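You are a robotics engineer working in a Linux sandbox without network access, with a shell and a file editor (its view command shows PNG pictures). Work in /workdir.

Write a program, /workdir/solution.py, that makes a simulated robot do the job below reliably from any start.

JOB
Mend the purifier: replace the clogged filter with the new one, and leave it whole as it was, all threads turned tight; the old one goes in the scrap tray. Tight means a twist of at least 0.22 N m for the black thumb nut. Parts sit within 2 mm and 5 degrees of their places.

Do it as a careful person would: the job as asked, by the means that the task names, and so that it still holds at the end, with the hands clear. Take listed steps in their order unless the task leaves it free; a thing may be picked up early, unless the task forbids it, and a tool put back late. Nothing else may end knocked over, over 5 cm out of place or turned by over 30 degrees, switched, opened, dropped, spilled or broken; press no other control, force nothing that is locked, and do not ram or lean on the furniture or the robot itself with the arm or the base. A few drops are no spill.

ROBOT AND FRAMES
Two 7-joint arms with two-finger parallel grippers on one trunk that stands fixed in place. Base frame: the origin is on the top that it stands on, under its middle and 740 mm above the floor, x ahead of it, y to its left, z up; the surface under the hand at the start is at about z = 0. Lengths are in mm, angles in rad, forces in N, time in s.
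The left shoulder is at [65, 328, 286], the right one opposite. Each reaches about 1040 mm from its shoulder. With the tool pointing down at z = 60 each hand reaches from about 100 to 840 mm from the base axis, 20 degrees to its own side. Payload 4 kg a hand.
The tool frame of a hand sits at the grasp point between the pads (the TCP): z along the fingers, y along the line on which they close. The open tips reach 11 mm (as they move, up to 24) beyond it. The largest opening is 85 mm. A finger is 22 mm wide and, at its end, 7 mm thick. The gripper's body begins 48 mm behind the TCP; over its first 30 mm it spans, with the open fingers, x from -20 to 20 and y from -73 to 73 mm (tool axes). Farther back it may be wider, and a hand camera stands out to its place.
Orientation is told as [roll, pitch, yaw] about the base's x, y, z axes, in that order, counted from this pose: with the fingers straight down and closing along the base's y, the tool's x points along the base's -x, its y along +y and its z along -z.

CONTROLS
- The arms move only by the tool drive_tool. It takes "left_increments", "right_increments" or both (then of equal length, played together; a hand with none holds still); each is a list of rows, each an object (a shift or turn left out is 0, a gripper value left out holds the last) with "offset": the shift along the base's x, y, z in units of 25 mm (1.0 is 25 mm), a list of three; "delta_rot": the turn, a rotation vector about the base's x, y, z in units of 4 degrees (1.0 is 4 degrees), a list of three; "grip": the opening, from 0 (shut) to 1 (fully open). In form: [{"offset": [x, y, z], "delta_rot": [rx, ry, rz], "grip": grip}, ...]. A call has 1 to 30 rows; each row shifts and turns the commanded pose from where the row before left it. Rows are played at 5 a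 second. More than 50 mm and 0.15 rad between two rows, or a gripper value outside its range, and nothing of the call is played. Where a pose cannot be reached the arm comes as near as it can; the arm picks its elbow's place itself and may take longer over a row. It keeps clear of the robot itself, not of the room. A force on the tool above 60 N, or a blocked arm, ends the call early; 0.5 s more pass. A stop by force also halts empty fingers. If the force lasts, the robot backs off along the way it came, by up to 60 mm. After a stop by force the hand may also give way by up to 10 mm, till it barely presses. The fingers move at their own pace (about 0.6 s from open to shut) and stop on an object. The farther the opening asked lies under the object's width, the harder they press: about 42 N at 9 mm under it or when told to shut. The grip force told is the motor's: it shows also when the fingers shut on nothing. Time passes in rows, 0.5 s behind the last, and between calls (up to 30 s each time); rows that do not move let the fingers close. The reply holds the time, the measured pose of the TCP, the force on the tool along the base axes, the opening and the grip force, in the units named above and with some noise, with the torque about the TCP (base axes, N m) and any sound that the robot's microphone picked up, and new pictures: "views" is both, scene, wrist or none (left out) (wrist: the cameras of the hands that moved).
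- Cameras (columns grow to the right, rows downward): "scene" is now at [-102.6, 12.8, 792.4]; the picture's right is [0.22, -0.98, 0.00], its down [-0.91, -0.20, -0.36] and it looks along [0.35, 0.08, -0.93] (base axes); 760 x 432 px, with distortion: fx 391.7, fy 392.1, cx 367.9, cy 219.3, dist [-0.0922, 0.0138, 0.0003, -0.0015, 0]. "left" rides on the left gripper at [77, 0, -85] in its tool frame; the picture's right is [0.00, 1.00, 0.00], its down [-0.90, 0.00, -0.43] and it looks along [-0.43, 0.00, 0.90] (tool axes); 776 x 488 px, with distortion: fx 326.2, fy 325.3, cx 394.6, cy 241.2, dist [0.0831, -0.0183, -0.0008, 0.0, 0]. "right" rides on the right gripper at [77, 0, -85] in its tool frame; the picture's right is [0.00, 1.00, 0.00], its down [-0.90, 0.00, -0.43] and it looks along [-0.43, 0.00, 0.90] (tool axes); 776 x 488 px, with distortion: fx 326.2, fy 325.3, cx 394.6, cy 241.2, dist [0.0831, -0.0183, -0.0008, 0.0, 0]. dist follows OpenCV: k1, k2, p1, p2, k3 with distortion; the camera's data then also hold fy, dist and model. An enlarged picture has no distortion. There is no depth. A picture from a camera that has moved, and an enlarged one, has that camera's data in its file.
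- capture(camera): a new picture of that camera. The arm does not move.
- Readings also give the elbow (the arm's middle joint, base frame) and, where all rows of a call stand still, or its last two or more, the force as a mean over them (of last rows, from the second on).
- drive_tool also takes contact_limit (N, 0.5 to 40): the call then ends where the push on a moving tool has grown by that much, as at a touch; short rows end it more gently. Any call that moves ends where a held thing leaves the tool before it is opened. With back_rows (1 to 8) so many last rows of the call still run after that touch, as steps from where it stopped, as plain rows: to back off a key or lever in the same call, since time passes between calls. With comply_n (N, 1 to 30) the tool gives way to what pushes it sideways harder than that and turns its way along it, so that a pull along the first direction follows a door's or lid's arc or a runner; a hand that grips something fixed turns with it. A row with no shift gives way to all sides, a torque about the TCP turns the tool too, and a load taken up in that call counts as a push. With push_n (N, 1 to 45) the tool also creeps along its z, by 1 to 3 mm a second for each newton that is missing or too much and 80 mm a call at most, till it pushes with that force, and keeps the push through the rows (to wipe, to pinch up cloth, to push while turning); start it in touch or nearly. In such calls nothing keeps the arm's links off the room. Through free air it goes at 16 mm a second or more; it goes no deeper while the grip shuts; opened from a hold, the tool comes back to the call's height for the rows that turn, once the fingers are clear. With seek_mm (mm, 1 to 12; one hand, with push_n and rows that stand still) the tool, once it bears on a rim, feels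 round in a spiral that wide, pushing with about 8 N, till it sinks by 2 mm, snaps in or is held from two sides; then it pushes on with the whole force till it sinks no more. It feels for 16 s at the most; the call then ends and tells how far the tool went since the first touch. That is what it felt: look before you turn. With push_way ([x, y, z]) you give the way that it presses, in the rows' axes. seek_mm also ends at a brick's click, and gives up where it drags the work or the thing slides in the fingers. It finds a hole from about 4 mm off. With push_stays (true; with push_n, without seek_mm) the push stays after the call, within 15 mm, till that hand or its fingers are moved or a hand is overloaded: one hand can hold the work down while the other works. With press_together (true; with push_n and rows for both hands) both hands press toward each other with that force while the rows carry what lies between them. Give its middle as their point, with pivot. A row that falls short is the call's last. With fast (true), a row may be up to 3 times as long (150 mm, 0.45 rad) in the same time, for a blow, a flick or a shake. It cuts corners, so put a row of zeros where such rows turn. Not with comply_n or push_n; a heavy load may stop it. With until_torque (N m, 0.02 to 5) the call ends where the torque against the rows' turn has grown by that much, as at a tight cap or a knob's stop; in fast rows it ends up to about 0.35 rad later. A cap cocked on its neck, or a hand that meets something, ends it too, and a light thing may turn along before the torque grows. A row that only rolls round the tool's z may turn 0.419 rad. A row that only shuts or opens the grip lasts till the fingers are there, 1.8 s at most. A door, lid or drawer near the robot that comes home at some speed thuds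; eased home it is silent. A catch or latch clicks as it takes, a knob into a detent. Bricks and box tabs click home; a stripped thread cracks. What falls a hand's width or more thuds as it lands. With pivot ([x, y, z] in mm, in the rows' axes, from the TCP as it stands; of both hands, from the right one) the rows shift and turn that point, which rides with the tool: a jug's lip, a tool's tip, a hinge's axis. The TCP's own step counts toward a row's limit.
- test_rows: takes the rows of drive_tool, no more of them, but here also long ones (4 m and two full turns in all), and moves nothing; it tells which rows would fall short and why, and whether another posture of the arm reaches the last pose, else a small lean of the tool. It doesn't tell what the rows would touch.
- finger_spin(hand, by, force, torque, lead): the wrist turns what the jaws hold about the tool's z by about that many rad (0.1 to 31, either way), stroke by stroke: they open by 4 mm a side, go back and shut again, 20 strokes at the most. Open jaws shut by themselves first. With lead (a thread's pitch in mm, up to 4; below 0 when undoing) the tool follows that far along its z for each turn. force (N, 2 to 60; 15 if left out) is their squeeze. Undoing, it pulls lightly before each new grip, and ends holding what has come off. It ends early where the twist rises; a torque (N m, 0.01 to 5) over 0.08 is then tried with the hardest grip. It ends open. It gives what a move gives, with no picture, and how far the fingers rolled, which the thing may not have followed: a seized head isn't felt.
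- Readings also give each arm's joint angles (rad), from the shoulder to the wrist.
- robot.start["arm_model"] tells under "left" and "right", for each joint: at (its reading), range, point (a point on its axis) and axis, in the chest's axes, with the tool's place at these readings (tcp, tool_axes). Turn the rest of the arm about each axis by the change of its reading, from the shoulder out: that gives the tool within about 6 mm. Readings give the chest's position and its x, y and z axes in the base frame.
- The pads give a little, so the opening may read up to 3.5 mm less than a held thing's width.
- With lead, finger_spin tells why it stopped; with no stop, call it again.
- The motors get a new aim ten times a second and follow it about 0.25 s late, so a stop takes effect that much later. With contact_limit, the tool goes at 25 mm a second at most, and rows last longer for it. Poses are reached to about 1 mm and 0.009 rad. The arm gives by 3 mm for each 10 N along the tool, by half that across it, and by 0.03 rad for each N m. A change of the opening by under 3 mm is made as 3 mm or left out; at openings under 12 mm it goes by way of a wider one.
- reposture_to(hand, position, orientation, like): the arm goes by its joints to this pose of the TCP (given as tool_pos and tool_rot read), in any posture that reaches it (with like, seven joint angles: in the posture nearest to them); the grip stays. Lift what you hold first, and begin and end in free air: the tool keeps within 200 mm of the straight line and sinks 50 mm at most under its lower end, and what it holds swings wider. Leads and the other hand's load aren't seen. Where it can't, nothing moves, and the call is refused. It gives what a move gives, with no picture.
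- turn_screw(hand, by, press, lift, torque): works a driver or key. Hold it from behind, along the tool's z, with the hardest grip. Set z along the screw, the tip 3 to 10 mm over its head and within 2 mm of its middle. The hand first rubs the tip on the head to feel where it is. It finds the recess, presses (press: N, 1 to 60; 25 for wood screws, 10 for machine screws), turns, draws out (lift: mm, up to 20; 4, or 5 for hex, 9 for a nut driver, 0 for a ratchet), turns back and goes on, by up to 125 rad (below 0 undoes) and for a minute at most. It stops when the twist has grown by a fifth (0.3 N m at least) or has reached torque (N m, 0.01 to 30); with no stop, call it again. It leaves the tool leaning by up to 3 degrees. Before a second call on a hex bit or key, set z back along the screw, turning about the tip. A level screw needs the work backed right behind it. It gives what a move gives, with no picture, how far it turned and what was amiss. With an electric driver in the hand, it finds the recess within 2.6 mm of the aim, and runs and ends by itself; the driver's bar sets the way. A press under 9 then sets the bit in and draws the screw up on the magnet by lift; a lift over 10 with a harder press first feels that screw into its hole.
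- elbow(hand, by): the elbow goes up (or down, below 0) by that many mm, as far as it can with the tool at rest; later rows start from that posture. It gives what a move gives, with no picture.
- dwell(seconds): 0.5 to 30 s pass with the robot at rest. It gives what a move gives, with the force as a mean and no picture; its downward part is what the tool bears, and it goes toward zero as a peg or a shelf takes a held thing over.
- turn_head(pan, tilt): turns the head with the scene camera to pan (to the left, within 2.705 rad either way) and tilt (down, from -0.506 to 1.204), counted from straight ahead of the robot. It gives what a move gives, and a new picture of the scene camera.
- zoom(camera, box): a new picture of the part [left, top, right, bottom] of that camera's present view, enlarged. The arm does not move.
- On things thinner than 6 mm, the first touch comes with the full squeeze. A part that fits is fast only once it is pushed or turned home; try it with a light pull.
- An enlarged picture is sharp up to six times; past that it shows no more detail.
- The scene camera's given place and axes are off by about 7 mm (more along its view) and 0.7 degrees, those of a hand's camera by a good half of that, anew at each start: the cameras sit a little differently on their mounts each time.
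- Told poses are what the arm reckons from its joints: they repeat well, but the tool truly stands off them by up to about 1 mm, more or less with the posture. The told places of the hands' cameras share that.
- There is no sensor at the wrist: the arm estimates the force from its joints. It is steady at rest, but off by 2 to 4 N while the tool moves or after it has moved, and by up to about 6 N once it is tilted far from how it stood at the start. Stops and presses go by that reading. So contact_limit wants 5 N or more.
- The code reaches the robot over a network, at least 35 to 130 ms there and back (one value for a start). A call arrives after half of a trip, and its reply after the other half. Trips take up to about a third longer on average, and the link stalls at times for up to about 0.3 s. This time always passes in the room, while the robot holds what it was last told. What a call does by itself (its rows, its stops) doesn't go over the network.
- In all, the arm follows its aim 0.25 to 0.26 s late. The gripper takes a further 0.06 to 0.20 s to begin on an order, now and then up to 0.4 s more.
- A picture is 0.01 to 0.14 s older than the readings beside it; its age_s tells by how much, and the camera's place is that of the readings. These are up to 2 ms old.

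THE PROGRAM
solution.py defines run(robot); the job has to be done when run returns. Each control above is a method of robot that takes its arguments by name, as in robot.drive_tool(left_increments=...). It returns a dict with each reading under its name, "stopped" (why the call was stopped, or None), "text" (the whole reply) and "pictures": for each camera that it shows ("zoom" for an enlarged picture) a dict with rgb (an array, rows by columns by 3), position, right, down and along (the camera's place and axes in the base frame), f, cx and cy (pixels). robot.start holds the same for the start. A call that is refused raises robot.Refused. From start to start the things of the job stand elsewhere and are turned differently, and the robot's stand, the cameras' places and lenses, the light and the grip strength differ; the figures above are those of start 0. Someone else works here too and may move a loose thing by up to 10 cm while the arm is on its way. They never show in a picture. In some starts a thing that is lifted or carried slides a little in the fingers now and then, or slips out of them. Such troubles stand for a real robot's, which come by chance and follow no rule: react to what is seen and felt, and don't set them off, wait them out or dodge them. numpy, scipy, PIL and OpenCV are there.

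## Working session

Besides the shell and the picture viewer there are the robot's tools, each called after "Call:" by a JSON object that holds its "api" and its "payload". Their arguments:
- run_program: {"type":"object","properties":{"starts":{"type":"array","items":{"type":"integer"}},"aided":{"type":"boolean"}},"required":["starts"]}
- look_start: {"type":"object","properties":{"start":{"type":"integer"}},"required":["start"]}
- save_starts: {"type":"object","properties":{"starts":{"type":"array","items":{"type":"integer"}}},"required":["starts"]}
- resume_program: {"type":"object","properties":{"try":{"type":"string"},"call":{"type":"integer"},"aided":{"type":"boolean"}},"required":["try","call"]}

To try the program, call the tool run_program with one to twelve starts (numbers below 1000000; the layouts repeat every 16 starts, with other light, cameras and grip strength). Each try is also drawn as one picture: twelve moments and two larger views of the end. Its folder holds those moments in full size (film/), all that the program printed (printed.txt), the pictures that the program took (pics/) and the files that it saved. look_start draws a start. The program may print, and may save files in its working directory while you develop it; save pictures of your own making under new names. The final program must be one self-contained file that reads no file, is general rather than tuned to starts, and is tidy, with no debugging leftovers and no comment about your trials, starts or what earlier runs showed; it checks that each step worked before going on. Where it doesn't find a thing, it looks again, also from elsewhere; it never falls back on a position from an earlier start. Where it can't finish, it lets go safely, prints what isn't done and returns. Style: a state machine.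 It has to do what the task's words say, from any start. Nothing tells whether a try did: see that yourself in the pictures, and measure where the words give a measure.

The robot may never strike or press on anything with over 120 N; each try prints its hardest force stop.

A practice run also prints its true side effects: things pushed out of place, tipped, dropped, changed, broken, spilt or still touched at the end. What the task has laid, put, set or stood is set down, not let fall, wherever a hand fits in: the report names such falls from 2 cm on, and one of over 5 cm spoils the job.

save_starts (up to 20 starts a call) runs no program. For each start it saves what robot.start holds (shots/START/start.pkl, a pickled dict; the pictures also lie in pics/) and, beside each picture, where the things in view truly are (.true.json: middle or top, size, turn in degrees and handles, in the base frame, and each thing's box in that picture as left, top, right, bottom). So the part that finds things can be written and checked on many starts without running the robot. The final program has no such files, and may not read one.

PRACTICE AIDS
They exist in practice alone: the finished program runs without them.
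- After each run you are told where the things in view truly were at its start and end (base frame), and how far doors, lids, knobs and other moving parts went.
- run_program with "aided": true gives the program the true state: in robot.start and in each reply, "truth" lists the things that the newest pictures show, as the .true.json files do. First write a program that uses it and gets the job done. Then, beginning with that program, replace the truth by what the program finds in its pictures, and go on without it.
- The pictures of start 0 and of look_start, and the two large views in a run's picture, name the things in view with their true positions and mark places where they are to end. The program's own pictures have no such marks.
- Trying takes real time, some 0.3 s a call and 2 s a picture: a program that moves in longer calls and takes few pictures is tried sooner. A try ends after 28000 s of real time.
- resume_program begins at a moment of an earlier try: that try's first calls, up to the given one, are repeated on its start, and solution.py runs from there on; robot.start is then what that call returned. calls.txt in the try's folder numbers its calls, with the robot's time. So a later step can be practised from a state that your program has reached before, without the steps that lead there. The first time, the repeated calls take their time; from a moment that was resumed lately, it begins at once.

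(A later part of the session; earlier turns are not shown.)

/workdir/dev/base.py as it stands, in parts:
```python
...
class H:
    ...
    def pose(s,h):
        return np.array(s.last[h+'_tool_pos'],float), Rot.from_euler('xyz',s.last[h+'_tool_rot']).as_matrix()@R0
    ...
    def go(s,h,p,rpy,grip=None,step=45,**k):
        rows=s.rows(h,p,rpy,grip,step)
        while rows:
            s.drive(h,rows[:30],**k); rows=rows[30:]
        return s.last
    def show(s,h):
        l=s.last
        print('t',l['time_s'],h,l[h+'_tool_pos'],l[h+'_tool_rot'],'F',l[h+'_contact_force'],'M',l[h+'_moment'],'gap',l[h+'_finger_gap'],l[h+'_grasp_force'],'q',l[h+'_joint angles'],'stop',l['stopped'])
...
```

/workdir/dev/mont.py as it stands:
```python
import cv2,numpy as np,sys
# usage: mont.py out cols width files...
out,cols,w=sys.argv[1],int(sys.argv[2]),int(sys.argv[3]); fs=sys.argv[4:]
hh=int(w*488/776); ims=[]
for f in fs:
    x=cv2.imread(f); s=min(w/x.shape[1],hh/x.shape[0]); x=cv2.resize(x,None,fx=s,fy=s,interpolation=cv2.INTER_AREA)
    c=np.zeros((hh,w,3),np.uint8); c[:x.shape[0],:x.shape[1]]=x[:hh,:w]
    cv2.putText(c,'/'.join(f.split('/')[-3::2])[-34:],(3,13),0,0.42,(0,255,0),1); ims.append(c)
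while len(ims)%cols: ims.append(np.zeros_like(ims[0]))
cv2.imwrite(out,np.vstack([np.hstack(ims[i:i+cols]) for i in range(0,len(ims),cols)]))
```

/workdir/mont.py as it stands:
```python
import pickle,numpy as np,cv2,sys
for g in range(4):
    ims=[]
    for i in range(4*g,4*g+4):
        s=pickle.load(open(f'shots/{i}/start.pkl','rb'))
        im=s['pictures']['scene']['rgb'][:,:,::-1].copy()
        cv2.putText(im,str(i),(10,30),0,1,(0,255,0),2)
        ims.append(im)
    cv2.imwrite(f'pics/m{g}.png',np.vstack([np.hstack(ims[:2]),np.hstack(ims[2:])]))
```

Call:
{"api": "run_program", "payload": {"starts": [6,7,11,13,14,10], "aided": true}}

```text
start 6: the program ran to its end; ended at 18 s after 86 calls; force stops 0; side effects: none; picture: runs/012_start6/film.png
truly, at the start (base frame, mm): blue purifier housing middle [206.0, 57.0, 51.0], turned -122.0 degrees; new filter middle [49.0, 184.0, 20.0], turned 122.0 degrees; steel filter guard middle [206.0, 57.0, 62.0], turned -122.0 degrees; black thumb nut middle [206.0, 57.0, 99.0], turned -122.0 degrees; clogged filter middle [206.0, 57.0, 54.0], turned -122.0 degrees; scrap top [82.0, -166.0, 4.0], turned -76.0 degrees; leaflet middle [444.0, 141.0, 133.0], turned -100.0 degrees; small white push button middle [303.0, 480.0, 18.0], turned -90.0 degrees; yellow push button middle [228.0, 445.0, 18.0], turned -90.0 degrees; scrap tray middle [82.0, -166.0, 18.0], turned -76.0 degrees; leaflet middle [467.0, 720.0, 133.0], turned -90.0 degrees
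truly, at the end (base frame, mm): blue purifier housing middle [206.0, 57.0, 51.0], turned -122.0 degrees; new filter middle [49.0, 184.0, 20.0], turned 122.0 degrees; steel filter guard middle [206.0, 57.0, 62.0], turned -122.0 degrees; black thumb nut middle [206.0, 57.0, 99.0], turned -122.0 degrees; clogged filter middle [206.0, 57.0, 54.0], turned -122.0 degrees; scrap top [82.0, -166.0, 4.0], turned -76.0 degrees; leaflet middle [444.0, 141.0, 133.0], turned -100.0 degrees
d 0.175 rad; no clear posture reaches the last pose from here; it does with the tool turned by [-0.227, -0.14, 0.0] rad about the base axes)')
W (7, 'right hand would fall short: row 1, 2, 3 (row 1: joint 6, 7 at its end (1 is at the shoulder); short by 1.0 mm and 0.698 rad; no clear posture reaches the last pose from here; it does with the tool turned by [-0.244, -0.07, 0.0] rad about the base axes)')
W (8, 'right hand would fall short: row 1, 2, 3 (row 1: joint 6, 7 at its end (1 is at the shoulder); short by 2.0 mm and 1.222 rad; no clear posture reaches the last pose from here; it does with the tool turned by [-0.262, 0.0, 0.0] rad about the base axes)')
W (9, 'left hand would fall short: row 1, 2, 3 (row 1: joint 1, 6, 7 at its end (1 is at the shoulder); short by 2.0 mm and 1.222 rad; another posture of the arm reaches the last pose)')
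W (10, 'left hand would fall short: row 2, 3 (row 2: joint 1 at its end (1 is at the shoulder); short by 23.0 mm and 0.017 rad; another posture of the arm reaches the last pose)')
W (11, 'left hand would fall short: row 1, 2, 3 (row 1: joint 1, 6, 7 at its end (1 is at the shoulder); short by 2.0 mm and 1.222 rad; no clear posture reaches the last pose from here; it does with the tool turned by [0.524, 0.0, 0.0] rad about the base axes)')
W (12, "left hand would fall short: row 2, 3 (row 2: the arm would meet the robot's body; short by 89.0 mm and 0.0 rad; no clear posture reaches the last pose from here; it does with the tool turned by [0.367, 0.367, 0.0] rad about the base axes)")
W (13, 'left hand would fall short: row 2, 3 (row 2: joint 4 at its end (1 is at the shoulder); short by 10.0 mm and 0.0 rad; no clear posture reaches the last pose from here; it does with the tool turned by [0.454, 0.262, 0.0] rad about the base axes)')
W (14, 'left hand would fall short: row 2, 3 (row 2: joint 1, 4 at its end (1 is at the shoulder); short by 12.0 mm and 0.0 rad; no clear posture reaches the last pose from here; it does with the tool turned by [0.367, 0.367, 0.0] rad about the base axes)')
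W (15, 'left hand would fall short: row 2, 3 (row 2: joint 1, 4 at its end (1 is at the shoulder); short by 12.0 mm and 0.0 rad; no clear posture reaches the last pose from here; it does with the tool turned by [0.262, -0.454, 0.0] rad about the base axes)')
W (16, 'left hand would fall short: row 2, 3 (row 2: joint 1, 7 at its end (1 is at the shoulder); short by 270.0 mm and 0.0 rad; another posture of the arm reaches the last pose)')

start 7: the program ran to its end; ended at 18 s after 86 calls; force stops 0; side effects: none; picture: runs/012_start7/film.png
truly, at the start (base frame, mm): blue purifier housing middle [203.0, 77.0, 51.0], turned -117.0 degrees; new filter middle [70.0, 236.0, 20.0], turned 166.0 degrees; steel filter guard middle [203.0, 77.0, 62.0], turned -117.0 degrees; black thumb nut middle [203.0, 77.0, 99.0], turned -117.0 degrees; scrap top [129.0, -114.0, 4.0], turned -95.0 degrees; leaflet middle [408.0, -4.0, 133.0], turned -90.0 degrees; small white push button middle [303.0, 480.0, 18.0], turned -90.0 degrees; leaflet middle [467.0, 720.0, 133.0], turned -90.0 degrees; yellow push button middle [228.0, 445.0, 18.0], turned -90.0 degrees; blue push button middle [228.0, 515.0, 18.0], turned -90.0 degrees; scrap tray middle [129.0, -114.0, 18.0], turned -95.0 degrees
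truly, at the end (base frame, mm): new filter middle [70.0, 236.0, 20.0], turned 166.0 degrees; scrap top [129.0, -114.0, 4.0], turned -95.0 degrees; leaflet middle [408.0, -4.0, 133.0], turned -90.0 degrees; scrap tray middle [129.0, -114.0, 18.0], turned -95.0 degrees
s with the tool turned by [-0.192, -0.192, 0.0] rad about the base axes)')
W (7, 'right hand would fall short: row 3 (row 3: joint 4 at its end (1 is at the shoulder); short by 28.0 mm and 0.0 rad; no clear posture reaches the last pose from here; it does with the tool turned by [-0.122, 0.227, 0.0] rad about the base axes)')
W (8, 'right hand would fall short: row 1 (row 1: joint 6, 7 at its end (1 is at the shoulder); short by 2.0 mm and 0.175 rad; no clear posture reaches the last pose from here; it does with the tool turned by [-0.07, -0.244, 0.0] rad about the base axes)')
W (9, 'right hand would fall short: row 1, 2 (row 1: joint 6, 7 at its end (1 is at the shoulder); short by 1.0 mm and 0.698 rad; no clear posture reaches the last pose from here; it does with the tool turned by [-0.14, -0.227, 0.0] rad about the base axes)')
W (10, 'right hand would fall short: row 1, 2, 3 (row 1: joint 6, 7 at its end (1 is at the shoulder); short by 2.0 mm and 1.222 rad; no clear posture reaches the last pose from here; it does with the tool turned by [-0.192, -0.192, 0.0] rad about the base axes)')
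W (11, "left hand would fall short: row 2, 3 (row 2: the arm would meet the robot's body; short by 90.0 mm and 0.0 rad; another posture of the arm reaches the last pose)")
W (12, 'left hand would fall short: row 1, 2, 3 (row 1: joint 6, 7 at its end (1 is at the shoulder); short by 1.0 mm and 0.14 rad; another posture of the arm reaches the last pose)')
W (13, "left hand would fall short: row 2, 3 (row 2: the arm would meet the robot's body; short by 81.0 mm and 0.0 rad; no clear posture reaches the last pose from here)")
W (14, "left hand would fall short: row 2, 3 (row 2: the arm would meet the robot's body; short by 81.0 mm and 0.0 rad; no clear posture reaches the last pose from here; it does with the tool turned by [0.506, 0.14, 0.0] rad about the base axes)")
W (15, 'left hand would fall short: row 1, 2, 3 (row 1: joint 6, 7 at its end (1 is at the shoulder); short by 1.0 mm and 0.14 rad; no clear posture reaches the last pose from here)')
W (16, 'left hand would fall short: row 1, 2, 3 (row 1: joint 6, 7 at its end (1 is at the shoulder); short by 2.0 mm and 0.646 rad; no clear posture reaches the last pose from here; it does with the tool turned by [0.506, 0.14, 0.0] rad about the base axes)')
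W (17, "left hand would fall short: row 2 (row 2: the arm would meet the robot's body; short by 22.0 mm and 0.0 rad; another posture of the arm reaches the last pose)")

start 11: the program ran to its end; ended at 16 s after 86 calls; force stops 0; side effects: none; picture: runs/012_start11/film.png
truly, at the start (base frame, mm): blue purifier housing middle [181.0, 37.0, 51.0], turned -88.0 degrees; new filter middle [63.0, 115.0, 20.0], turned -10.0 degrees; steel filter guard middle [181.0, 37.0, 62.0], turned -88.0 degrees; black thumb nut middle [181.0, 37.0, 99.0], turned -88.0 degrees; clogged filter middle [181.0, 37.0, 54.0], turned -88.0 degrees; scrap top [239.0, -166.0, 4.0], turned -74.0 degrees; leaflet middle [469.0, 135.0, 133.0], turned -94.0 degrees; scrap tray middle [239.0, -166.0, 18.0], turned -74.0 degrees; small white push button middle [303.0, 480.0, 18.0], turned -90.0 degrees; yellow push button middle [228.0, 445.0, 18.0], turned -90.0 degrees
truly, at the end (base frame, mm): blue purifier housing middle [181.0, 37.0, 51.0], turned -88.0 degrees; new filter middle [63.0, 115.0, 20.0], turned -10.0 degrees; steel filter guard middle [181.0, 37.0, 62.0], turned -88.0 degrees; black thumb nut middle [181.0, 37.0, 99.0], turned -88.0 degrees; clogged filter middle [181.0, 37.0, 54.0], turned -88.0 degrees; scrap top [239.0, -166.0, 4.0], turned -74.0 degrees; leaflet middle [469.0, 135.0, 133.0], turned -94.0 degrees; scrap tray middle [239.0, -166.0, 18.0], turned -74.0 degrees
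k
S l new   [63, 115]            6  6  7  8  8  9  9  8  8 10 10 10  8
S l tray  [241, -171]          3  3  3 ok ok ok ok ok ok ok ok ok ok
W (0, 'right hand would fall short: row 1, 2 (row 1: joint 6, 7 at its end (1 is at the shoulder); short by 2.0 mm and 0.175 rad; another posture of the arm reaches the last pose)')
W (1, 'right hand would fall short: row 1, 2, 3 (row 1: joint 6, 7 at its end (1 is at the shoulder); short by 1.0 mm and 0.698 rad; another posture of the arm reaches the last pose)')
W (2, 'right hand would fall short: row 1 (row 1: joint 6, 7 at its end (1 is at the shoulder); short by 2.0 mm and 0.175 rad; another posture of the arm reaches the last pose)')
W (3, 'left hand would fall short: row 1, 2, 3 (row 1: joint 6, 7 at its end (1 is at the shoulder); short by 2.0 mm and 1.222 rad; another posture of the arm reaches the last pose)')
W (4, 'left hand would fall short: row 1, 2 (row 1: joint 6, 7 at its end (1 is at the shoulder); short by 1.0 mm and 0.698 rad; another posture of the arm reaches the last pose)')
W (5, 'left hand would fall short: row 1 (row 1: joint 6, 7 at its end (1 is at the shoulder); short by 2.0 mm and 0.175 rad; another posture of the arm reaches the last pose)')
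W (6, 'left hand would fall short: row 1, 2, 3 (row 1: joint 6, 7 at its end (1 is at the shoulder); short by 2.0 mm and 1.222 rad; no clear posture reaches the last pose from here; it does with the tool turned by [0.262, 0.0, 0.0] rad about the base axes)')
W (7, 'left hand would fall short: row 1, 3 (row 1: joint 6, 7 at its end (1 is at the shoulder); short by 2.0 mm and 0.175 rad; no clear posture reaches the last pose from here; it does with the tool turned by [0.122, 0.227, 0.0] rad about the base axes)')
W (8, 'left hand would fall short: row 3 (row 3: joint 4 at its end (1 is at the shoulder); short by 35.0 mm and 0.0 rad; no clear posture reaches the last pose from here; it does with the tool turned by [0.0, 0.262, 0.0] rad about the base axes)')
W (9, 'left hand would fall short: row 3 (row 3: joint 4, 7 at its end (1 is at the shoulder); short by 41.0 mm and 0.0 rad; no clear posture reaches the last pose from here; it does with the tool turned by [0.122, 0.227, 0.0] rad about the base axes)')
W (10, 'left hand would fall short: row 3 (row 3: joint 4 at its end (1 is at the shoulder); short by 42.0 mm and 0.0 rad; no clear posture reaches the last pose from here; it does with the tool turned by [0.0, -0.262, 0.0] rad about the base axes)')

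start 13: the program ran to its end; ended at 21 s after 86 calls; force stops 0; side effects: none; picture: runs/012_start13/film.png
truly, at the start (base frame, mm): blue purifier housing middle [159.0, -130.0, 51.0], turned 100.0 degrees; new filter middle [6.0, -201.0, 20.0], turned -140.0 degrees; steel filter guard middle [159.0, -130.0, 62.0], turned 100.0 degrees; black thumb nut middle [159.0, -130.0, 99.0], turned 100.0 degrees; clogged filter middle [159.0, -130.0, 54.0], turned 100.0 degrees; scrap top [93.0, 137.0, 4.0], turned 87.0 degrees
truly, at the end (base frame, mm): blue purifier housing middle [159.0, -130.0, 51.0], turned 100.0 degrees; new filter middle [6.0, -201.0, 20.0], turned -140.0 degrees; steel filter guard middle [159.0, -130.0, 62.0], turned 100.0 degrees; black thumb nut middle [159.0, -130.0, 99.0], turned 100.0 degrees; clogged filter middle [159.0, -130.0, 54.0], turned 100.0 degrees; scrap top [93.0, 137.0, 4.0], turned 87.0 degrees; scrap tray middle [93.0, 137.0, 18.0], turned 87.0 degrees
row 1: joint 6, 7 at its end (1 is at the shoulder); short by 2.0 mm and 0.175 rad; another posture of the arm reaches the last pose)')
W (14, 'left hand would fall short: row 2, 3 (row 2: the arm would meet the other arm; short by 43.0 mm and 0.0 rad; another posture of the arm reaches the last pose)')
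W (15, 'left hand would fall short: row 2, 3 (row 2: the arm would meet the other arm; short by 29.0 mm and 0.0 rad; no clear posture reaches the last pose from here; it does with the tool turned by [-0.07, -0.244, 0.0] rad about the base axes)')
W (16, 'left hand would fall short: row 3 (row 3: the arm would meet the other arm; short by 137.0 mm and 0.0 rad; another posture of the arm reaches the last pose)')
W (17, 'left hand would fall short: row 1, 2, 3 (row 1: joint 6, 7 at its end (1 is at the shoulder); short by 2.0 mm and 1.222 rad; no clear posture reaches the last pose from here; it does with the tool turned by [0.262, 0.0, 0.0] rad about the base axes)')
W (18, 'left hand would fall short: row 1, 3 (row 1: joint 6, 7 at its end (1 is at the shoulder); short by 2.0 mm and 0.175 rad; no clear posture reaches the last pose from here; it does with the tool turned by [0.14, 0.227, 0.0] rad about the base axes)')
W (19, 'left hand would fall short: row 3 (row 3: joint 4 at its end (1 is at the shoulder); short by 33.0 mm and 0.0 rad; no clear posture reaches the last pose from here; it does with the tool turned by [0.0, 0.262, 0.0] rad about the base axes)')
W (20, 'left hand would fall short: row 3 (row 3: joint 4, 7 at its end (1 is at the shoulder); short by 44.0 mm and 0.0 rad; no clear posture reaches the last pose from here; it does with the tool turned by [-0.07, 0.244, 0.0] rad about the base axes)')
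W (21, 'left hand would fall short: row 3 (row 3: joint 4, 7 at its end (1 is at the shoulder); short by 34.0 mm and 0.0 rad; no clear posture reaches the last pose from here; it does with the tool turned by [0.0, 0.262, 0.0] rad about the base axes)')
W (22, 'left hand would fall short: row 3 (row 3: joint 4 at its end (1 is at the shoulder); short by 39.0 mm and 0.0 rad; no clear posture reaches the last pose from here; it does with the tool turned by [-0.07, 0.244, 0.0] rad about the base axes)')
W (23, 'left hand would fall short: row 3 (row 3: joint 4 at its end (1 is at the shoulder); short by 41.0 mm and 0.0 rad; no clear posture reaches the last pose from here; it does with the tool turned by [0.122, -0.227, 0.0] rad about the base axes)')

start 14: the program ran to its end; ended at 23 s after 86 calls; force stops 0; side effects: none; picture: runs/012_start14/film.png
truly, at the start (base frame, mm): blue purifier housing middle [77.0, -160.0, 51.0], turned 90.0 degrees; new filter middle [160.0, -322.0, 20.0], turned -120.0 degrees; steel filter guard middle [77.0, -160.0, 62.0], turned 90.0 degrees; black thumb nut middle [77.0, -160.0, 99.0], turned 90.0 degrees; scrap top [166.0, 52.0, 4.0], turned 122.0 degrees
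truly, at the end (base frame, mm): blue purifier housing middle [77.0, -160.0, 51.0], turned 90.0 degrees; new filter middle [160.0, -322.0, 20.0], turned -120.0 degrees; steel filter guard middle [77.0, -160.0, 62.0], turned 90.0 degrees; black thumb nut middle [77.0, -160.0, 99.0], turned 90.0 degrees; scrap top [166.0, 52.0, 4.0], turned 122.0 degrees; scrap tray middle [166.0, 52.0, 18.0], turned 122.0 degrees
fall short: row 2, 3 (row 2: the arm would meet the robot's body; short by 118.0 mm and 0.0 rad; no clear posture reaches the last pose from here; it does with the tool turned by [-0.367, 0.367, 0.0] rad about the base axes)")
W (9, 'right hand would fall short: row 2, 3 (row 2: joint 4 at its end (1 is at the shoulder); short by 43.0 mm and 0.0 rad; no clear posture reaches the last pose from here; it does with the tool turned by [-0.14, 0.506, 0.0] rad about the base axes)')
W (10, "right hand would fall short: row 2, 3 (row 2: the arm would meet the robot's body; short by 77.0 mm and 0.0 rad; no clear posture reaches the last pose from here)")
W (11, 'right hand would fall short: row 2, 3 (row 2: joint 1, 3, 4 at its end (1 is at the shoulder); short by 35.0 mm and 0.0 rad; no clear posture reaches the last pose from here; it does with the tool turned by [-0.14, 0.506, 0.0] rad about the base axes)')
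W (12, 'right hand would fall short: row 1, 2, 3 (row 1: joint 6, 7 at its end (1 is at the shoulder); short by 2.0 mm and 2.74 rad; another posture of the arm reaches the last pose)')
W (13, "right hand would fall short: row 2, 3 (row 2: the arm would meet the robot's body; short by 166.0 mm and 0.0 rad; another posture of the arm reaches the last pose)")
W (14, 'left hand would fall short: row 1, 2, 3 (row 1: joint 6, 7 at its end (1 is at the shoulder); short by 2.0 mm and 1.222 rad; another posture of the arm reaches the last pose)')
W (15, 'left hand would fall short: row 1, 2 (row 1: joint 6, 7 at its end (1 is at the shoulder); short by 2.0 mm and 0.175 rad; another posture of the arm reaches the last pose)')
W (16, 'left hand would fall short: row 1, 2, 3 (row 1: joint 6, 7 at its end (1 is at the shoulder); short by 2.0 mm and 1.222 rad; no clear posture reaches the last pose from here; it does with the tool turned by [-0.192, 0.192, 0.0] rad about the base axes)')
W (17, 'left hand would fall short: row 2, 3 (row 2: the arm would meet the other arm; short by 82.0 mm and 0.0 rad; no clear posture reaches the last pose from here)')
W (18, 'left hand would fall short: row 2, 3 (row 2: the arm would meet the other arm; short by 84.0 mm and 0.0 rad; no clear posture reaches the last pose from here; it does with the tool turned by [-0.07, 0.244, 0.0] rad about the base axes)')
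W (19, 'left hand would fall short: row 1 (row 1: joint 6, 7 at its end (1 is at the shoulder); short by 2.0 mm and 0.175 rad; another posture of the arm reaches the last pose)')

start 10: the program ran to its end; ended at 20 s after 86 calls; force stops 0; side effects: none; picture: runs/012_start10/film.png
truly, at the start (base frame, mm): blue purifier housing middle [178.0, -104.0, 51.0], turned 69.0 degrees; new filter middle [183.0, -265.0, 20.0], turned 94.0 degrees; steel filter guard middle [178.0, -104.0, 62.0], turned 69.0 degrees; black thumb nut middle [178.0, -104.0, 99.0], turned 69.0 degrees; scrap top [11.0, -148.0, 4.0], turned 83.0 degrees; red push button middle [102.0, -565.0, 18.0], turned 90.0 degrees
truly, at the end (base frame, mm): blue purifier housing middle [178.0, -104.0, 51.0], turned 69.0 degrees; new filter middle [183.0, -265.0, 20.0], turned 94.0 degrees; steel filter guard middle [178.0, -104.0, 62.0], turned 69.0 degrees; black thumb nut middle [178.0, -104.0, 99.0], turned 69.0 degrees; scrap top [11.0, -148.0, 4.0], turned 83.0 degrees
the base axes)')
W (6, 'right hand would fall short: row 1, 2, 3 (row 1: joint 6, 7 at its end (1 is at the shoulder); short by 2.0 mm and 2.74 rad; no clear posture reaches the last pose from here; it does with the tool turned by [0.0, -0.262, 0.0] rad about the base axes)')
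W (7, 'right hand would fall short: row 1, 2, 3 (row 1: joint 6, 7 at its end (1 is at the shoulder); short by 2.0 mm and 2.234 rad; no clear posture reaches the last pose from here; it does with the tool turned by [-0.07, -0.244, 0.0] rad about the base axes)')
W (8, "right hand would fall short: row 3 (row 3: the arm would meet the robot's body; short by 84.0 mm and 0.0 rad; no clear posture reaches the last pose from here; it does with the tool turned by [-0.227, -0.14, 0.0] rad about the base axes)")
W (9, 'right hand would fall short: row 3 (row 3: joint 4 at its end (1 is at the shoulder); short by 83.0 mm and 0.0 rad; no clear posture reaches the last pose from here; it does with the tool turned by [0.0, -0.262, 0.0] rad about the base axes)')
W (10, 'right hand would fall short: row 3 (row 3: joint 4 at its end (1 is at the shoulder); short by 83.0 mm and 0.0 rad; no clear posture reaches the last pose from here; it does with the tool turned by [-0.07, -0.244, 0.0] rad about the base axes)')
W (11, 'left hand would fall short: row 1, 2, 3 (row 1: joint 6, 7 at its end (1 is at the shoulder); short by 2.0 mm and 1.239 rad; another posture of the arm reaches the last pose)')
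W (12, 'left hand would fall short: row 1, 2 (row 1: joint 6, 7 at its end (1 is at the shoulder); short by 2.0 mm and 0.192 rad; another posture of the arm reaches the last pose)')
W (13, 'left hand would fall short: row 2, 3 (row 2: the arm would meet the other arm; short by 32.0 mm and 0.0 rad; another posture of the arm reaches the last pose)')
W (14, 'left hand would fall short: row 2, 3 (row 2: the arm would meet the other arm; short by 37.0 mm and 0.0 rad; no clear posture reaches the last pose from here; it does with the tool turned by [-0.262, 0.07, 0.0] rad about the base axes)')
W (15, 'left hand would fall short: row 2, 3 (row 2: the arm would meet the other arm; short by 38.0 mm and 0.0 rad; no clear posture reaches the last pose from here; it does with the tool turned by [-0.244, -0.07, 0.0] rad about the base axes)')
W (16, 'left hand would fall short: row 1 (row 1: joint 6, 7 at its end (1 is at the shoulder); short by 2.0 mm and 0.192 rad; another posture of the arm reaches the last pose)')
```

```bash
cd /workdir; cat > dev/sv.py <<'E'
import sys,re
for f in sys.argv[1:]:
    L=open(f).read().split('\n'); W={}
    for l in L:
        if l.startswith('W '):
            k,t=eval(l[2:]); W[k]='J7' if 'joint 6, 7' in t or 'joint 7' in t else 'J4' if 'joint 4' in t else 'oa' if 'other arm' in t else 'bo' if 'body' in t else 'it' if 'itself' in t else '??'
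            if W[k]=='??': print(t)
    print(f)
    for l in L:
        if l.startswith('S '):
            print(l[:29],' '.join(x if x=='ok' else W[int(x)] for x in l[29:].split()))
E
python3 dev/sv.py runs/01[2-7]*/printed.txt
```

```text
runs/012_start10/printed.txt
S r hous  [178, -104]         J7 J7 J7 J7 J7 J7 bo ok ok ok ok ok ok
S r new   [183, -265]         J7 J7 J7 J7 J7 J7 bo bo bo J4 J4 J4 J4
S r tray  [14, -128]          J7 J7 J7 J7 J7 J7 bo bo bo J4 J4 J4 J4
S l hous  [178, -104]         J7 J7 J7 ok ok ok ok ok ok ok ok ok ok
S l new   [183, -265]         J7 J7 J7 oa oa oa oa oa oa oa oa oa oa
S l tray  [14, -128]          J7 J7 J7 ok ok ok ok ok ok ok ok ok ok
runs/012_start11/printed.txt
S r hous  [181, 37]           ok ok ok ok ok ok ok ok ok ok J7 J7 J7
S r new   [63, 115]           ok ok ok ok ok ok ok ok ok ok J7 J7 J7
S r tray  [241, -171]         ok ok ok ok ok ok ok ok ok ok J7 J7 J7
S l hous  [181, 37]           J7 J7 J7 ok ok ok ok ok ok ok ok ok ok
S l new   [63, 115]           J7 J7 J7 J4 J4 J4 J4 J4 J4 J4 J4 J4 J4
S l tray  [241, -171]         J7 J7 J7 ok ok ok ok ok ok ok ok ok ok
runs/012_start13/printed.txt
S r hous  [159, -130]         J7 J7 J7 J7 J7 J7 bo J4 J4 J4 J4 ok J4
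S r new   [6, -201]           J7 J7 J7 J7 J7 J7 bo bo bo bo bo J4 J4
S r tray  [121, 124]          J7 J7 J7 J7 J7 J7 bo bo bo bo ok ok ok
S l hous  [159, -130]         J7 J7 J7 ok ok ok ok ok ok ok ok ok ok
S l new   [6, -201]           J7 J7 J7 ok ok ok ok ok ok oa oa oa ok
S l tray  [121, 124]          J7 J7 J7 J4 J4 J4 J4 J4 J4 J4 J4 J4 J4
right hand would fall short: row 2, 3 (row 2: joint 1, 3, 4 at its end (1 is at the shoulder); short by 35.0 mm and 0.0 rad; no clear posture reaches the last pose from here; it does with the tool turned by [-0.14, 0.506, 0.0] rad about the base axes)
runs/012_start14/printed.txt
S r hous  [77, -160]          J7 J7 J7 J7 J7 J7 bo bo bo bo bo J4 J4
S r new   [160, -322]         J7 J7 J7 J7 J7 J7 bo bo J4 bo bo ?? bo
S r tray  [170, 47]           J7 J7 J7 J7 J7 J7 bo ok ok ok ok ok ok
S l hous  [77, -160]          J7 J7 J7 ok ok ok ok ok ok ok ok ok ok
S l new   [160, -322]         J7 J7 J7 oa oa oa oa oa oa oa oa oa oa
S l tray  [170, 47]           J7 J7 J7 ok ok ok ok ok ok ok ok ok ok
left hand would fall short: row 1, 2, 3 (row 1: joint 1, 6, 7 at its end (1 is at the shoulder); short by 2.0 mm and 1.222 rad; another posture of the arm reaches the last pose)
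left hand would fall short: row 2, 3 (row 2: joint 1 at its end (1 is at the shoulder); short by 23.0 mm and 0.017 rad; another posture of the arm reaches the last pose)
left hand would fall short: row 1, 2, 3 (row 1: joint 1, 6, 7 at its end (1 is at the shoulder); short by 2.0 mm and 1.222 rad; no clear posture reaches the last pose from here; it does with the tool turned by [0.524, 0.0, 0.0] rad about the base axes)
left hand would fall short: row 2, 3 (row 2: joint 1, 4 at its end (1 is at the shoulder); short by 12.0 mm and 0.0 rad; no clear posture reaches the last pose from here; it does with the tool turned by [0.367, 0.367, 0.0] rad about the base axes)
left hand would fall short: row 2, 3 (row 2: joint 1, 4 at its end (1 is at the shoulder); short by 12.0 mm and 0.0 rad; no clear posture reaches the last pose from here; it does with the tool turned by [0.262, -0.454, 0.0] rad about the base axes)
left hand would fall short: row 2, 3 (row 2: joint 1, 7 at its end (1 is at the shoulder); short by 270.0 mm and 0.0 rad; another posture of the arm reaches the last pose)
runs/012_start6/printed.txt
S r hous  [206, 57]           ok ok ok ok ok ok ok ok ok ok J7 J7 J7
S r new   [49, 184]           ok ok oa oa ok ok ok ok ok ok J7 J7 J7
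S r tray  [87, -163]          J4 J4 J4 J4 J4 J4 J4 J4 J4 J4 J7 J7 J7
S l hous  [206, 57]           ?? ?? ?? ?? ?? ?? ?? ?? ?? ?? ?? ?? ??
S l new   [49, 184]           ?? ?? ?? bo J4 J4 J4 J4 J4 ?? ?? ?? ??
S l tray  [87, -163]          ?? ?? ?? ?? ?? ?? ?? ?? ?? ?? ?? ?? ??
runs/012_start7/printed.txt
S r hous  [203, 77]           ok ok ok ok ok ok ok ok ok ok J7 J7 J7
S r new   [70, 236]           oa oa oa oa oa oa oa oa oa oa J7 J7 J7
S r tray  [134, -119]         J4 J4 ok ok J4 ok ok ok ok ok J7 J7 J7
S l hous  [203, 77]           ok ok ok ok ok ok bo J7 J7 J7 J7 J7 J7
S l new   [70, 236]           bo bo bo bo bo bo bo J7 J7 J7 J7 J7 J7
S l tray  [134, -119]         ok ok ok bo bo bo bo J7 J7 J7 J7 J7 J7
```

Call:
{"api": "save_starts", "payload": {"starts": [16,17,18,19,20,21,22,23,24,25,26,27,28,29,30,31]}}

```text
shots/16: start.pkl, pics/000_scene.true.json, pics/000_right.true.json, pics/000_left.true.json
shots/17: start.pkl, pics/000_scene.true.json, pics/000_right.true.json, pics/000_left.true.json
shots/18: start.pkl, pics/000_scene.true.json, pics/000_right.true.json, pics/000_left.true.json
shots/19: start.pkl, pics/000_scene.true.json, pics/000_right.true.json, pics/000_left.true.json
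shots/20: start.pkl, pics/000_scene.true.json, pics/000_right.true.json, pics/000_left.true.json
shots/21: start.pkl, pics/000_scene.true.json, pics/000_right.true.json, pics/000_left.true.json
shots/22: start.pkl, pics/000_scene.true.json, pics/000_right.true.json, pics/000_left.true.json
shots/23: start.pkl, pics/000_scene.true.json, pics/000_right.true.json, pics/000_left.true.json
shots/24: start.pkl, pics/000_scene.true.json, pics/000_right.true.json, pics/000_left.true.json
shots/25: start.pkl, pics/000_scene.true.json, pics/000_right.true.json, pics/000_left.true.json
shots/26: start.pkl, pics/000_scene.true.json, pics/000_right.true.json, pics/000_left.true.json
shots/27: start.pkl, pics/000_scene.true.json, pics/000_right.true.json, pics/000_left.true.json
shots/28: start.pkl, pics/000_scene.true.json, pics/000_right.true.json, pics/000_left.true.json
shots/29: start.pkl, pics/000_scene.true.json, pics/000_right.true.json, pics/000_left.true.json
shots/30: start.pkl, pics/000_scene.true.json, pics/000_right.true.json, pics/000_left.true.json
shots/31: start.pkl, pics/000_scene.true.json, pics/000_right.true.json, pics/000_left.true.json
```

```bash
cd /workdir; python3 -c "
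import json,pickle,numpy as np
for i in range(16):
  for j in (i,i+16):
    s=pickle.load(open(f'shots/{j}/start.pkl','rb'))
    T={t['name']:t.get('centre') for t in json.load(open(f'shots/{j}/pics/000_scene.true.json'))['things']}
    if j<16 or i in(0,7,10): print(j,[int(v) for v in T['blue purifier housing'][:2]],[int(v) for v in T['new filter'][:2]],'L',np.round(s['left_joint angles'],1).tolist(),np.round(s['left_elbow']).astype(int).tolist(),'R',np.round(s['right_joint angles'],1).tolist(),np.round(s['right_elbow']).astype(int).tolist())
    if j>=16 and T['new filter']!=P['new filter']: print('diff',j)
    P=T
" | tr -d ' '
```

```text
0[230,61][209,206]L[2.0,-0.7,1.4,1.8,0.7,1.5,2.4][176,561,618]R[0.7,0.3,-0.1,1.5,0.0,1.3,2.3][169,-250,684]
16[230,61][209,206]L[0.7,0.4,1.1,1.8,-0.3,1.2,-2.6][181,240,679]R[0.5,0.4,-0.2,1.1,0.1,1.6,2.5][214,-251,669]
1[182,70][86,211]L[0.2,0.3,0.7,1.7,-0.2,1.2,-2.6][171,311,691]R[0.8,0.4,0.1,1.3,-0.0,1.5,2.3][162,-223,680]
2[184,72][235,265]L[0.4,0.3,0.9,1.4,-0.3,1.6,-2.7][191,279,682]R[0.8,0.3,-0.0,1.4,0.0,1.4,2.3][164,-240,684]
3[160,16][59,190]L[-0.1,0.3,-0.6,1.6,0.2,1.3,2.6][173,343,691]R[-0.3,0.5,-0.9,1.5,0.4,1.3,2.5][248,-406,655]
4[226,103][87,199]L[0.0,0.4,0.7,1.5,-0.2,1.4,-2.4][216,336,677]R[0.8,0.3,-0.0,1.3,0.0,1.5,2.4][160,-240,685]
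5[252,55][193,205]L[-0.7,0.5,-1.2,1.6,0.4,1.4,2.6][193,460,664]R[0.1,0.3,-0.6,1.4,0.2,1.5,2.5][196,-325,684]
6[206,57][49,184]L[2.1,-0.8,1.3,1.8,0.8,1.7,2.3][212,591,579]R[0.7,0.3,-0.1,1.6,0.0,1.2,2.3][169,-251,685]
7[203,77][70,236]L[0.1,0.2,0.5,1.4,-0.1,1.5,-2.8][166,323,693]R[0.8,0.3,0.0,1.3,-0.0,1.5,2.3][163,-230,681]
23[203,77][69,236]L[0.4,0.1,0.8,1.6,-0.1,1.5,-2.8][108,316,704]R[0.9,0.4,0.0,1.4,-0.0,1.3,2.3][182,-198,666]
diff23
8[149,144][271,244]L[0.4,0.2,0.9,1.7,-0.2,1.3,-2.5][155,304,695]R[0.9,0.4,0.0,1.3,-0.0,1.4,2.3][172,-207,672]
9[212,95][83,226]L[0.0,0.3,0.7,1.6,-0.2,1.3,-2.5][203,332,682]R[0.7,0.3,-0.1,1.6,0.0,1.2,2.3][172,-243,682]
10[178,-104][183,-265]L[0.6,0.8,-0.2,0.8,0.1,1.6,2.4][309,184,592]R[-0.0,0.4,0.7,1.5,-0.2,1.3,-2.4][215,-339,677]
26[178,-104][183,-265]L[0.8,0.6,0.1,0.8,-0.1,1.7,2.4][232,151,625]R[-0.1,0.3,0.6,1.4,-0.2,1.4,-2.4][188,-355,686]
11[181,37][63,115]L[-0.7,0.4,-1.1,1.5,0.3,1.5,2.7][171,426,680]R[0.1,0.4,-0.6,1.5,0.2,1.3,2.4][219,-325,675]
12[170,53][170,216]L[-0.9,0.5,-1.4,1.6,0.5,1.5,2.5][186,495,652]R[0.5,0.2,-0.2,1.4,0.0,1.5,2.4][142,-289,697]
13[159,-130][6,-201]L[0.7,0.5,0.0,0.9,-0.0,1.7,2.4][226,187,645]R[0.4,0.3,1.0,1.5,-0.2,1.5,-2.6][163,-290,692]
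14[77,-160][160,-322]L[0.8,0.6,0.1,0.7,-0.0,1.8,2.4][237,150,623]R[0.4,0.2,0.9,1.6,-0.2,1.4,-2.6][162,-299,693]
15[72,187][228,146]L[-0.5,0.4,0.3,1.5,-0.1,1.3,-2.3][196,416,674]R[0.8,0.4,0.0,1.2,-0.0,1.5,2.3][167,-218,677]
```

```bash
cd /workdir; cat dev/base.py > solution.py; cat >> solution.py <<'E'
import builtins
LOG=open('log.txt','w')
def print(*a): builtins.print(*a,file=LOG,flush=True)
def run(robot):
    h=H(robot)
    def like(hand,p,yaw):
        s=1 if hand=='right' else -1
        az=math.atan2(p[1]+s*330,p[0]-60); psi=(yaw-az)%(2*math.pi)
        return [s*az,0.1,0,1.6,0,1.4,s*(psi-math.pi)]
    for hand,sg in (('left',1),('right',-1)):
        h.go(hand,[*h.pose(hand)[0][:2],400],[0,0,0]); h.go(hand,[340,sg*300,420],[0,0,0])
        p=[340,sg*300,420]
        h.last=robot.reposture_to(hand=hand,position=p,orientation=[0,0,-sg*0.0],like=like(hand,p,0.0+0.3*sg)); h.show(hand); print(h.last[hand+'_elbow'])
        h.last=robot.reposture_to(hand=hand,position=p,orientation=[0,0,3.14],like=like(hand,p,3.14)); h.show(hand); print(h.last[hand+'_elbow'])
    robot.capture(camera='scene')
    r=robot.turn_head(pan=0,tilt=1.204); print(r['text'][-200:])
    h.last=r
    R='right'
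    cmd=np.array([340,-300,420.])
    def mv(p,n=None,still=0,**k):
        nonlocal cmd
        d=np.array(p,float)-cmd; n=n or max(1,math.ceil(np.linalg.norm(d)/40))
        h.last=robot.drive_tool(right_increments=[{'offset':list(d/n/25)}]*n+[{}]*still,**k); cmd=np.array(p,float)
        l=h.last; print('err',np.round(np.array(l['right_tool_pos'])-cmd,1),l['right_tool_rot'],l['right_contact_force'],l['right_joint angles'],l['right_elbow'])
    mv([250,-150,330],views='wrist'); mv([200,57,330],views='wrist'); mv([200,57,200],views='wrist'); 
    for i in range(3): mv(cmd)
    for p in ([200,57,170],[200,57,150],[200,57,145],[200.5,57,145],[201,57,145],[201,57.5,145],[201,58,145],[200,57,145],[200,57,160],[150,100,160],[200,57,160],[200,57,145]): mv(p,n=4 if abs(p[2]-cmd[2])>3 else None)
    for p in ([250,0,170],[200,57,170],[200,57,150],[200,57,140]): mv(p,n=6,still=3)
    mv([200,57,200]); mv([170,0,330],views='wrist')
    h.last=robot.elbow(hand=R,by=200); h.show(R); print(h.last['right_elbow'])
E
```

```text
(no output)
```

Call:
{"api": "run_program", "payload": {"starts": [6], "aided": true}}

```text
start 6: the program ran to its end; ended at 66 s after 35 calls; force stops 0; side effects: none; picture: runs/014_start6/film.png
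truly, at the start (base frame, mm): blue purifier housing middle [206.0, 57.0, 51.0], turned -122.0 degrees; new filter middle [49.0, 184.0, 20.0], turned 122.0 degrees; steel filter guard middle [206.0, 57.0, 62.0], turned -122.0 degrees; black thumb nut middle [206.0, 57.0, 99.0], turned -122.0 degrees; clogged filter middle [206.0, 57.0, 54.0], turned -122.0 degrees; scrap top [82.0, -166.0, 4.0], turned -76.0 degrees; leaflet middle [444.0, 141.0, 133.0], turned -100.0 degrees; small white push button middle [303.0, 480.0, 18.0], turned -90.0 degrees; yellow push button middle [228.0, 445.0, 18.0], turned -90.0 degrees; scrap tray middle [82.0, -166.0, 18.0], turned -76.0 degrees; leaflet middle [467.0, 720.0, 133.0], turned -90.0 degrees
truly, at the end (base frame, mm): blue purifier housing middle [206.0, 57.0, 51.0], turned -122.0 degrees; new filter middle [49.0, 184.0, 20.0], turned 122.0 degrees; steel filter guard middle [206.0, 57.0, 62.0], turned -122.0 degrees; black thumb nut middle [206.0, 57.0, 99.0], turned -122.0 degrees; scrap top [82.0, -166.0, 4.0], turned -76.0 degrees; scrap tray middle [82.0, -166.0, 18.0], turned -76.0 degrees; leaflet middle [444.0, 141.0, 133.0], turned -100.0 degrees; yellow push button middle [228.0, 445.0, 18.0], turned -90.0 degrees; small white push button middle [303.0, 480.0, 18.0], turned -90.0 degrees
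```

```bash
cd /workdir; d=$(ls -d runs/013*); ls $d; sed -e 's/ M \[[^]]*\] gap [0-9.]* [0-9.]*//' $d/log.txt | tr -d ',' | cut -c1-170; python3 dev/mont.py pics/a.png 3 500 $(ls $d/pics/*.png | tail -n 6)
```

```text
dev
mont.py
pics
runs
shots
solution.py
start0ls: cannot access 'runs/013*': No such file or directory
sed: can't read /log.txt: No such file or directory
ls: cannot access '/pics/*.png': No such file or directory
Traceback (most recent call last):
  File "/workdir/dev/mont.py", line 10, in <module>
    cv2.imwrite(out,np.vstack([np.hstack(ims[i:i+cols]) for i in range(0,len(ims),cols)]))
                    ~~~~~~~~~^^^^^^^^^^^^^^^^^^^^^^^^^^^^^^^^^^^^^^^^^^^^^^^^^^^^^^^^^^^^
ValueError: need at least one array to concatenate
```

```bash
cd /workdir; d=runs/014_start6; ls $d; sed -e 's/ M \[[^]]*\] gap [0-9.]* [0-9.]*//' $d/log.txt | tr -d ',' | cut -c1-170; python3 dev/mont.py pics/a.png 3 500 $(ls $d/pics/*.png | tail -n 6)
```

```text
calls.txt
film
film.png
log.txt
pics
printed.txt
solution.py
t 1.2 left [413.1 352.6 400.7] [0.0 -0.002 0.0] F [0.8 -0.4 0.3] q [2.065 -0.686 1.206 1.487 0.667 1.864 2.414] stop None
t 2.3 left [340.4 299.7 419.6] [0.002 0.0 0.0] F [0.4 0.8 -2.0] q [1.957 -0.578 1.012 1.593 0.503 1.845 2.264] stop None
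t 7.0 left [340.1 299.7 420.1] [0.0 0.0 0.003] F [0.2 2.0 0.0] q [0.485 -0.091 0.339 1.58 0.03 1.648 2.993] stop None
[31.1 352.1 705.0]
t 16.7 left [339.6 300.1 419.7] [0.002 -0.004 3.138] F [1.2 -0.3 -1.3] q [0.152 -0.077 0.047 1.571 0.002 1.649 -0.101] stop None
[29.1 340.1 705.0]
t 17.9 right [374.0 -34.5 399.7] [0.002 -0.003 0.0] F [0.3 0.6 -0.6] q [0.658 0.286 -0.138 1.227 0.042 1.628 2.353] stop None
t 20.4 right [340.3 -298.8 420.5] [-0.004 0.003 0.002] F [-0.4 0.0 1.3] q [0.236 -0.075 0.113 1.567 0.01 1.653 3.023] stop None
t 21.9 right [340.0 -299.8 420.5] [-0.002 0.003 0.002] F [-0.2 0.0 1.3] q [0.234 -0.077 0.115 1.569 0.01 1.653 3.026] stop None
[31.0 -343.0 705.0]
t 31.6 right [339.8 -300.2 420.2] [-0.006 -0.002 3.14] F [-0.3 0.0 0.1] q [0.049 -0.073 -0.042 1.567 -0.007 1.649 -0.093] stop None
[28.9 -336.9 705.0]
042 1.567 -0.007 1.649 -0.093]
right_elbow: [28.9 -336.9 705.0]
chest position: [-0.1 0.0 285.8]
chest axes: [[1.0 0.0 0.0] [0.0 1.0 0.0] [0.0 0.0 1.0]]
head pan tilt: [-0.002 1.201]
err [-0.4 -0.2 -0.3] [0.005 -0.002 3.14] [0.4 0.5 0.9] [0.271 -0.105 -0.428 1.874 -0.042 1.368 -0.688] [15.9 -348.1 703.9]
err [-0.3  0.9  0.3] [0.002 -0.003 3.14] [0.6 -0.5 1.3] [0.756 0.311 -0.642 1.478 0.185 1.417 -1.407] [155.9 -249.0 688.0]
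err [-0.2  0.2  0.4] [0.002 -0.003 3.14] [-0.5 -0.4 0.8] [0.799 0.426 -0.586 1.768 0.267 1.031 -1.485] [184.0 -211.8 670.0]
err [-0.2 -0.1  0.8] [0.0 -0.002 3.138] [-0.4 -0.3 0.5] [0.798 0.424 -0.586 1.77 0.267 1.03 -1.485] [182.8 -213.2 670.9]
err [-0.2  0.   0.8] [0.0 -0.002 3.138] [-0.4 -0.4 0.5] [0.798 0.424 -0.586 1.77 0.267 1.03 -1.485] [182.8 -213.2 670.9]
err [-0.2 -0.1  0.7] [0.0 -0.002 3.138] [-0.3 -0.4 0.5] [0.798 0.424 -0.586 1.77 0.267 1.03 -1.485] [182.8 -213.2 670.9]
err [-0.2 -0.1  0.2] [0.002 -0.003 3.14] [-0.6 -0.2 1.0] [0.819 0.468 -0.562 1.817 0.298 0.944 -1.511] [192.0 -198.1 662.9]
err [ 0.  -0.3 -0.6] [0.002 -0.003 3.138] [-0.6 0.1 0.6] [0.819 0.504 -0.565 1.847 0.337 0.89 -1.546] [201.1 -187.9 656.0]
err [-0.1  0.5  0.1] [0.0 -0.003 3.138] [-0.7 -0.3 0.3] [0.824 0.511 -0.56 1.852 0.342 0.876 -1.552] [203.0 -184.9 653.9]
err [-0.5  0.5  0.2] [0.0 -0.002 3.138] [-0.8 -0.3 0.4] [0.824 0.511 -0.56 1.852 0.342 0.876 -1.552] [203.0 -184.9 653.9]
err [0.  0.5 0. ] [0.0 -0.002 3.138] [-0.8 -0.4 0.2] [0.822 0.513 -0.56 1.852 0.342 0.876 -1.55] [203.0 -184.9 653.9]
err [-0.1  0.   0. ] [0.0 -0.002 3.138] [-0.7 -0.3 0.2] [0.822 0.513 -0.56 1.852 0.342 0.876 -1.55] [203.0 -184.9 653.9]
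err [ 0.  -0.5  0. ] [0.0 -0.002 3.138] [-0.8 -0.4 0.2] [0.822 0.511 -0.56 1.852 0.342 0.876 -1.55] [203.0 -184.9 653.9]
err [-0.2  0.4 -0.1] [0.0 -0.002 3.138] [-0.7 -0.4 0.0] [0.826 0.511 -0.56 1.852 0.342 0.876 -1.552] [203.0 -184.9 653.9]
err [ 0.3 -0.2  0.8] [0.0 -0.002 3.138] [0.0 0.1 -0.3] [0.813 0.485 -0.572 1.833 0.321 0.918 -1.532] [196.9 -194.0 659.9]
err [0.1 0.4 0.8] [0.002 0.0 3.138] [0.7 -0.3 0.8] [0.988 0.539 -0.552 1.737 0.333 0.963 -1.674] [183.0 -156.1 648.9]
err [-0.1 -0.4  0.4] [-0.002 -0.004 3.138] [0.6 0.3 1.2] [0.82 0.482 -0.559 1.836 0.309 0.913 -1.522] [194.8 -194.0 659.9]
err [ 0.6 -0.3 -0.3] [0.002 -0.003 3.138] [1.1 0.7 1.0] [0.836 0.508 -0.541 1.855 0.33 0.871 -1.538] [199.9 -184.9 655.0]
err [-0.1 -0.4  0.3] [0.0 -0.002 3.138] [0.3 0.6 1.8] [0.604 0.408 -0.588 1.915 0.283 0.902 -1.333] [198.0 -241.9 672.9]
err [ 0.6 -0.2  0.5] [0.0 -0.003 3.138] [1.3 -0.6 0.6] [0.81 0.469 -0.572 1.817 0.304 0.944 -1.517] [193.9 -199.0 663.0]
err [0.2 0.  0.7] [0.0 -0.002 3.138] [-0.4 0.4 1.6] [0.827 0.499 -0.553 1.845 0.326 0.89 -1.538] [198.9 -188.1 657.1]
err [ 0.1 -0.2  0.8] [0.0 -0.002 3.138] [-0.5 0.2 1.1] [0.836 0.515 -0.543 1.861 0.339 0.86 -1.548] [202.1 -183.0 654.0]
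err [ 0.2 -0.2  0.4] [0.0 -0.002 3.138] [0.6 0.6 1.3] [0.782 0.429 -0.607 1.768 0.278 1.031 -1.496] [186.2 -214.0 670.2]
err [-0.5 -0.5  0.6] [-0.003 0.0 3.14] [0.4 -0.1 0.8] [0.668 0.134 -0.66 1.669 0.084 1.363 -1.342] [104.9 -303.1 703.0]
t 65.7 right [169.6 -0.1 330.1] [0.0 -0.002 3.14] F [0.2 -0.1 0.9] q [0.67 0.14 -0.658 1.665 0.086 1.367 -1.344] stop None
[106.9 -301.0 702.9]
```

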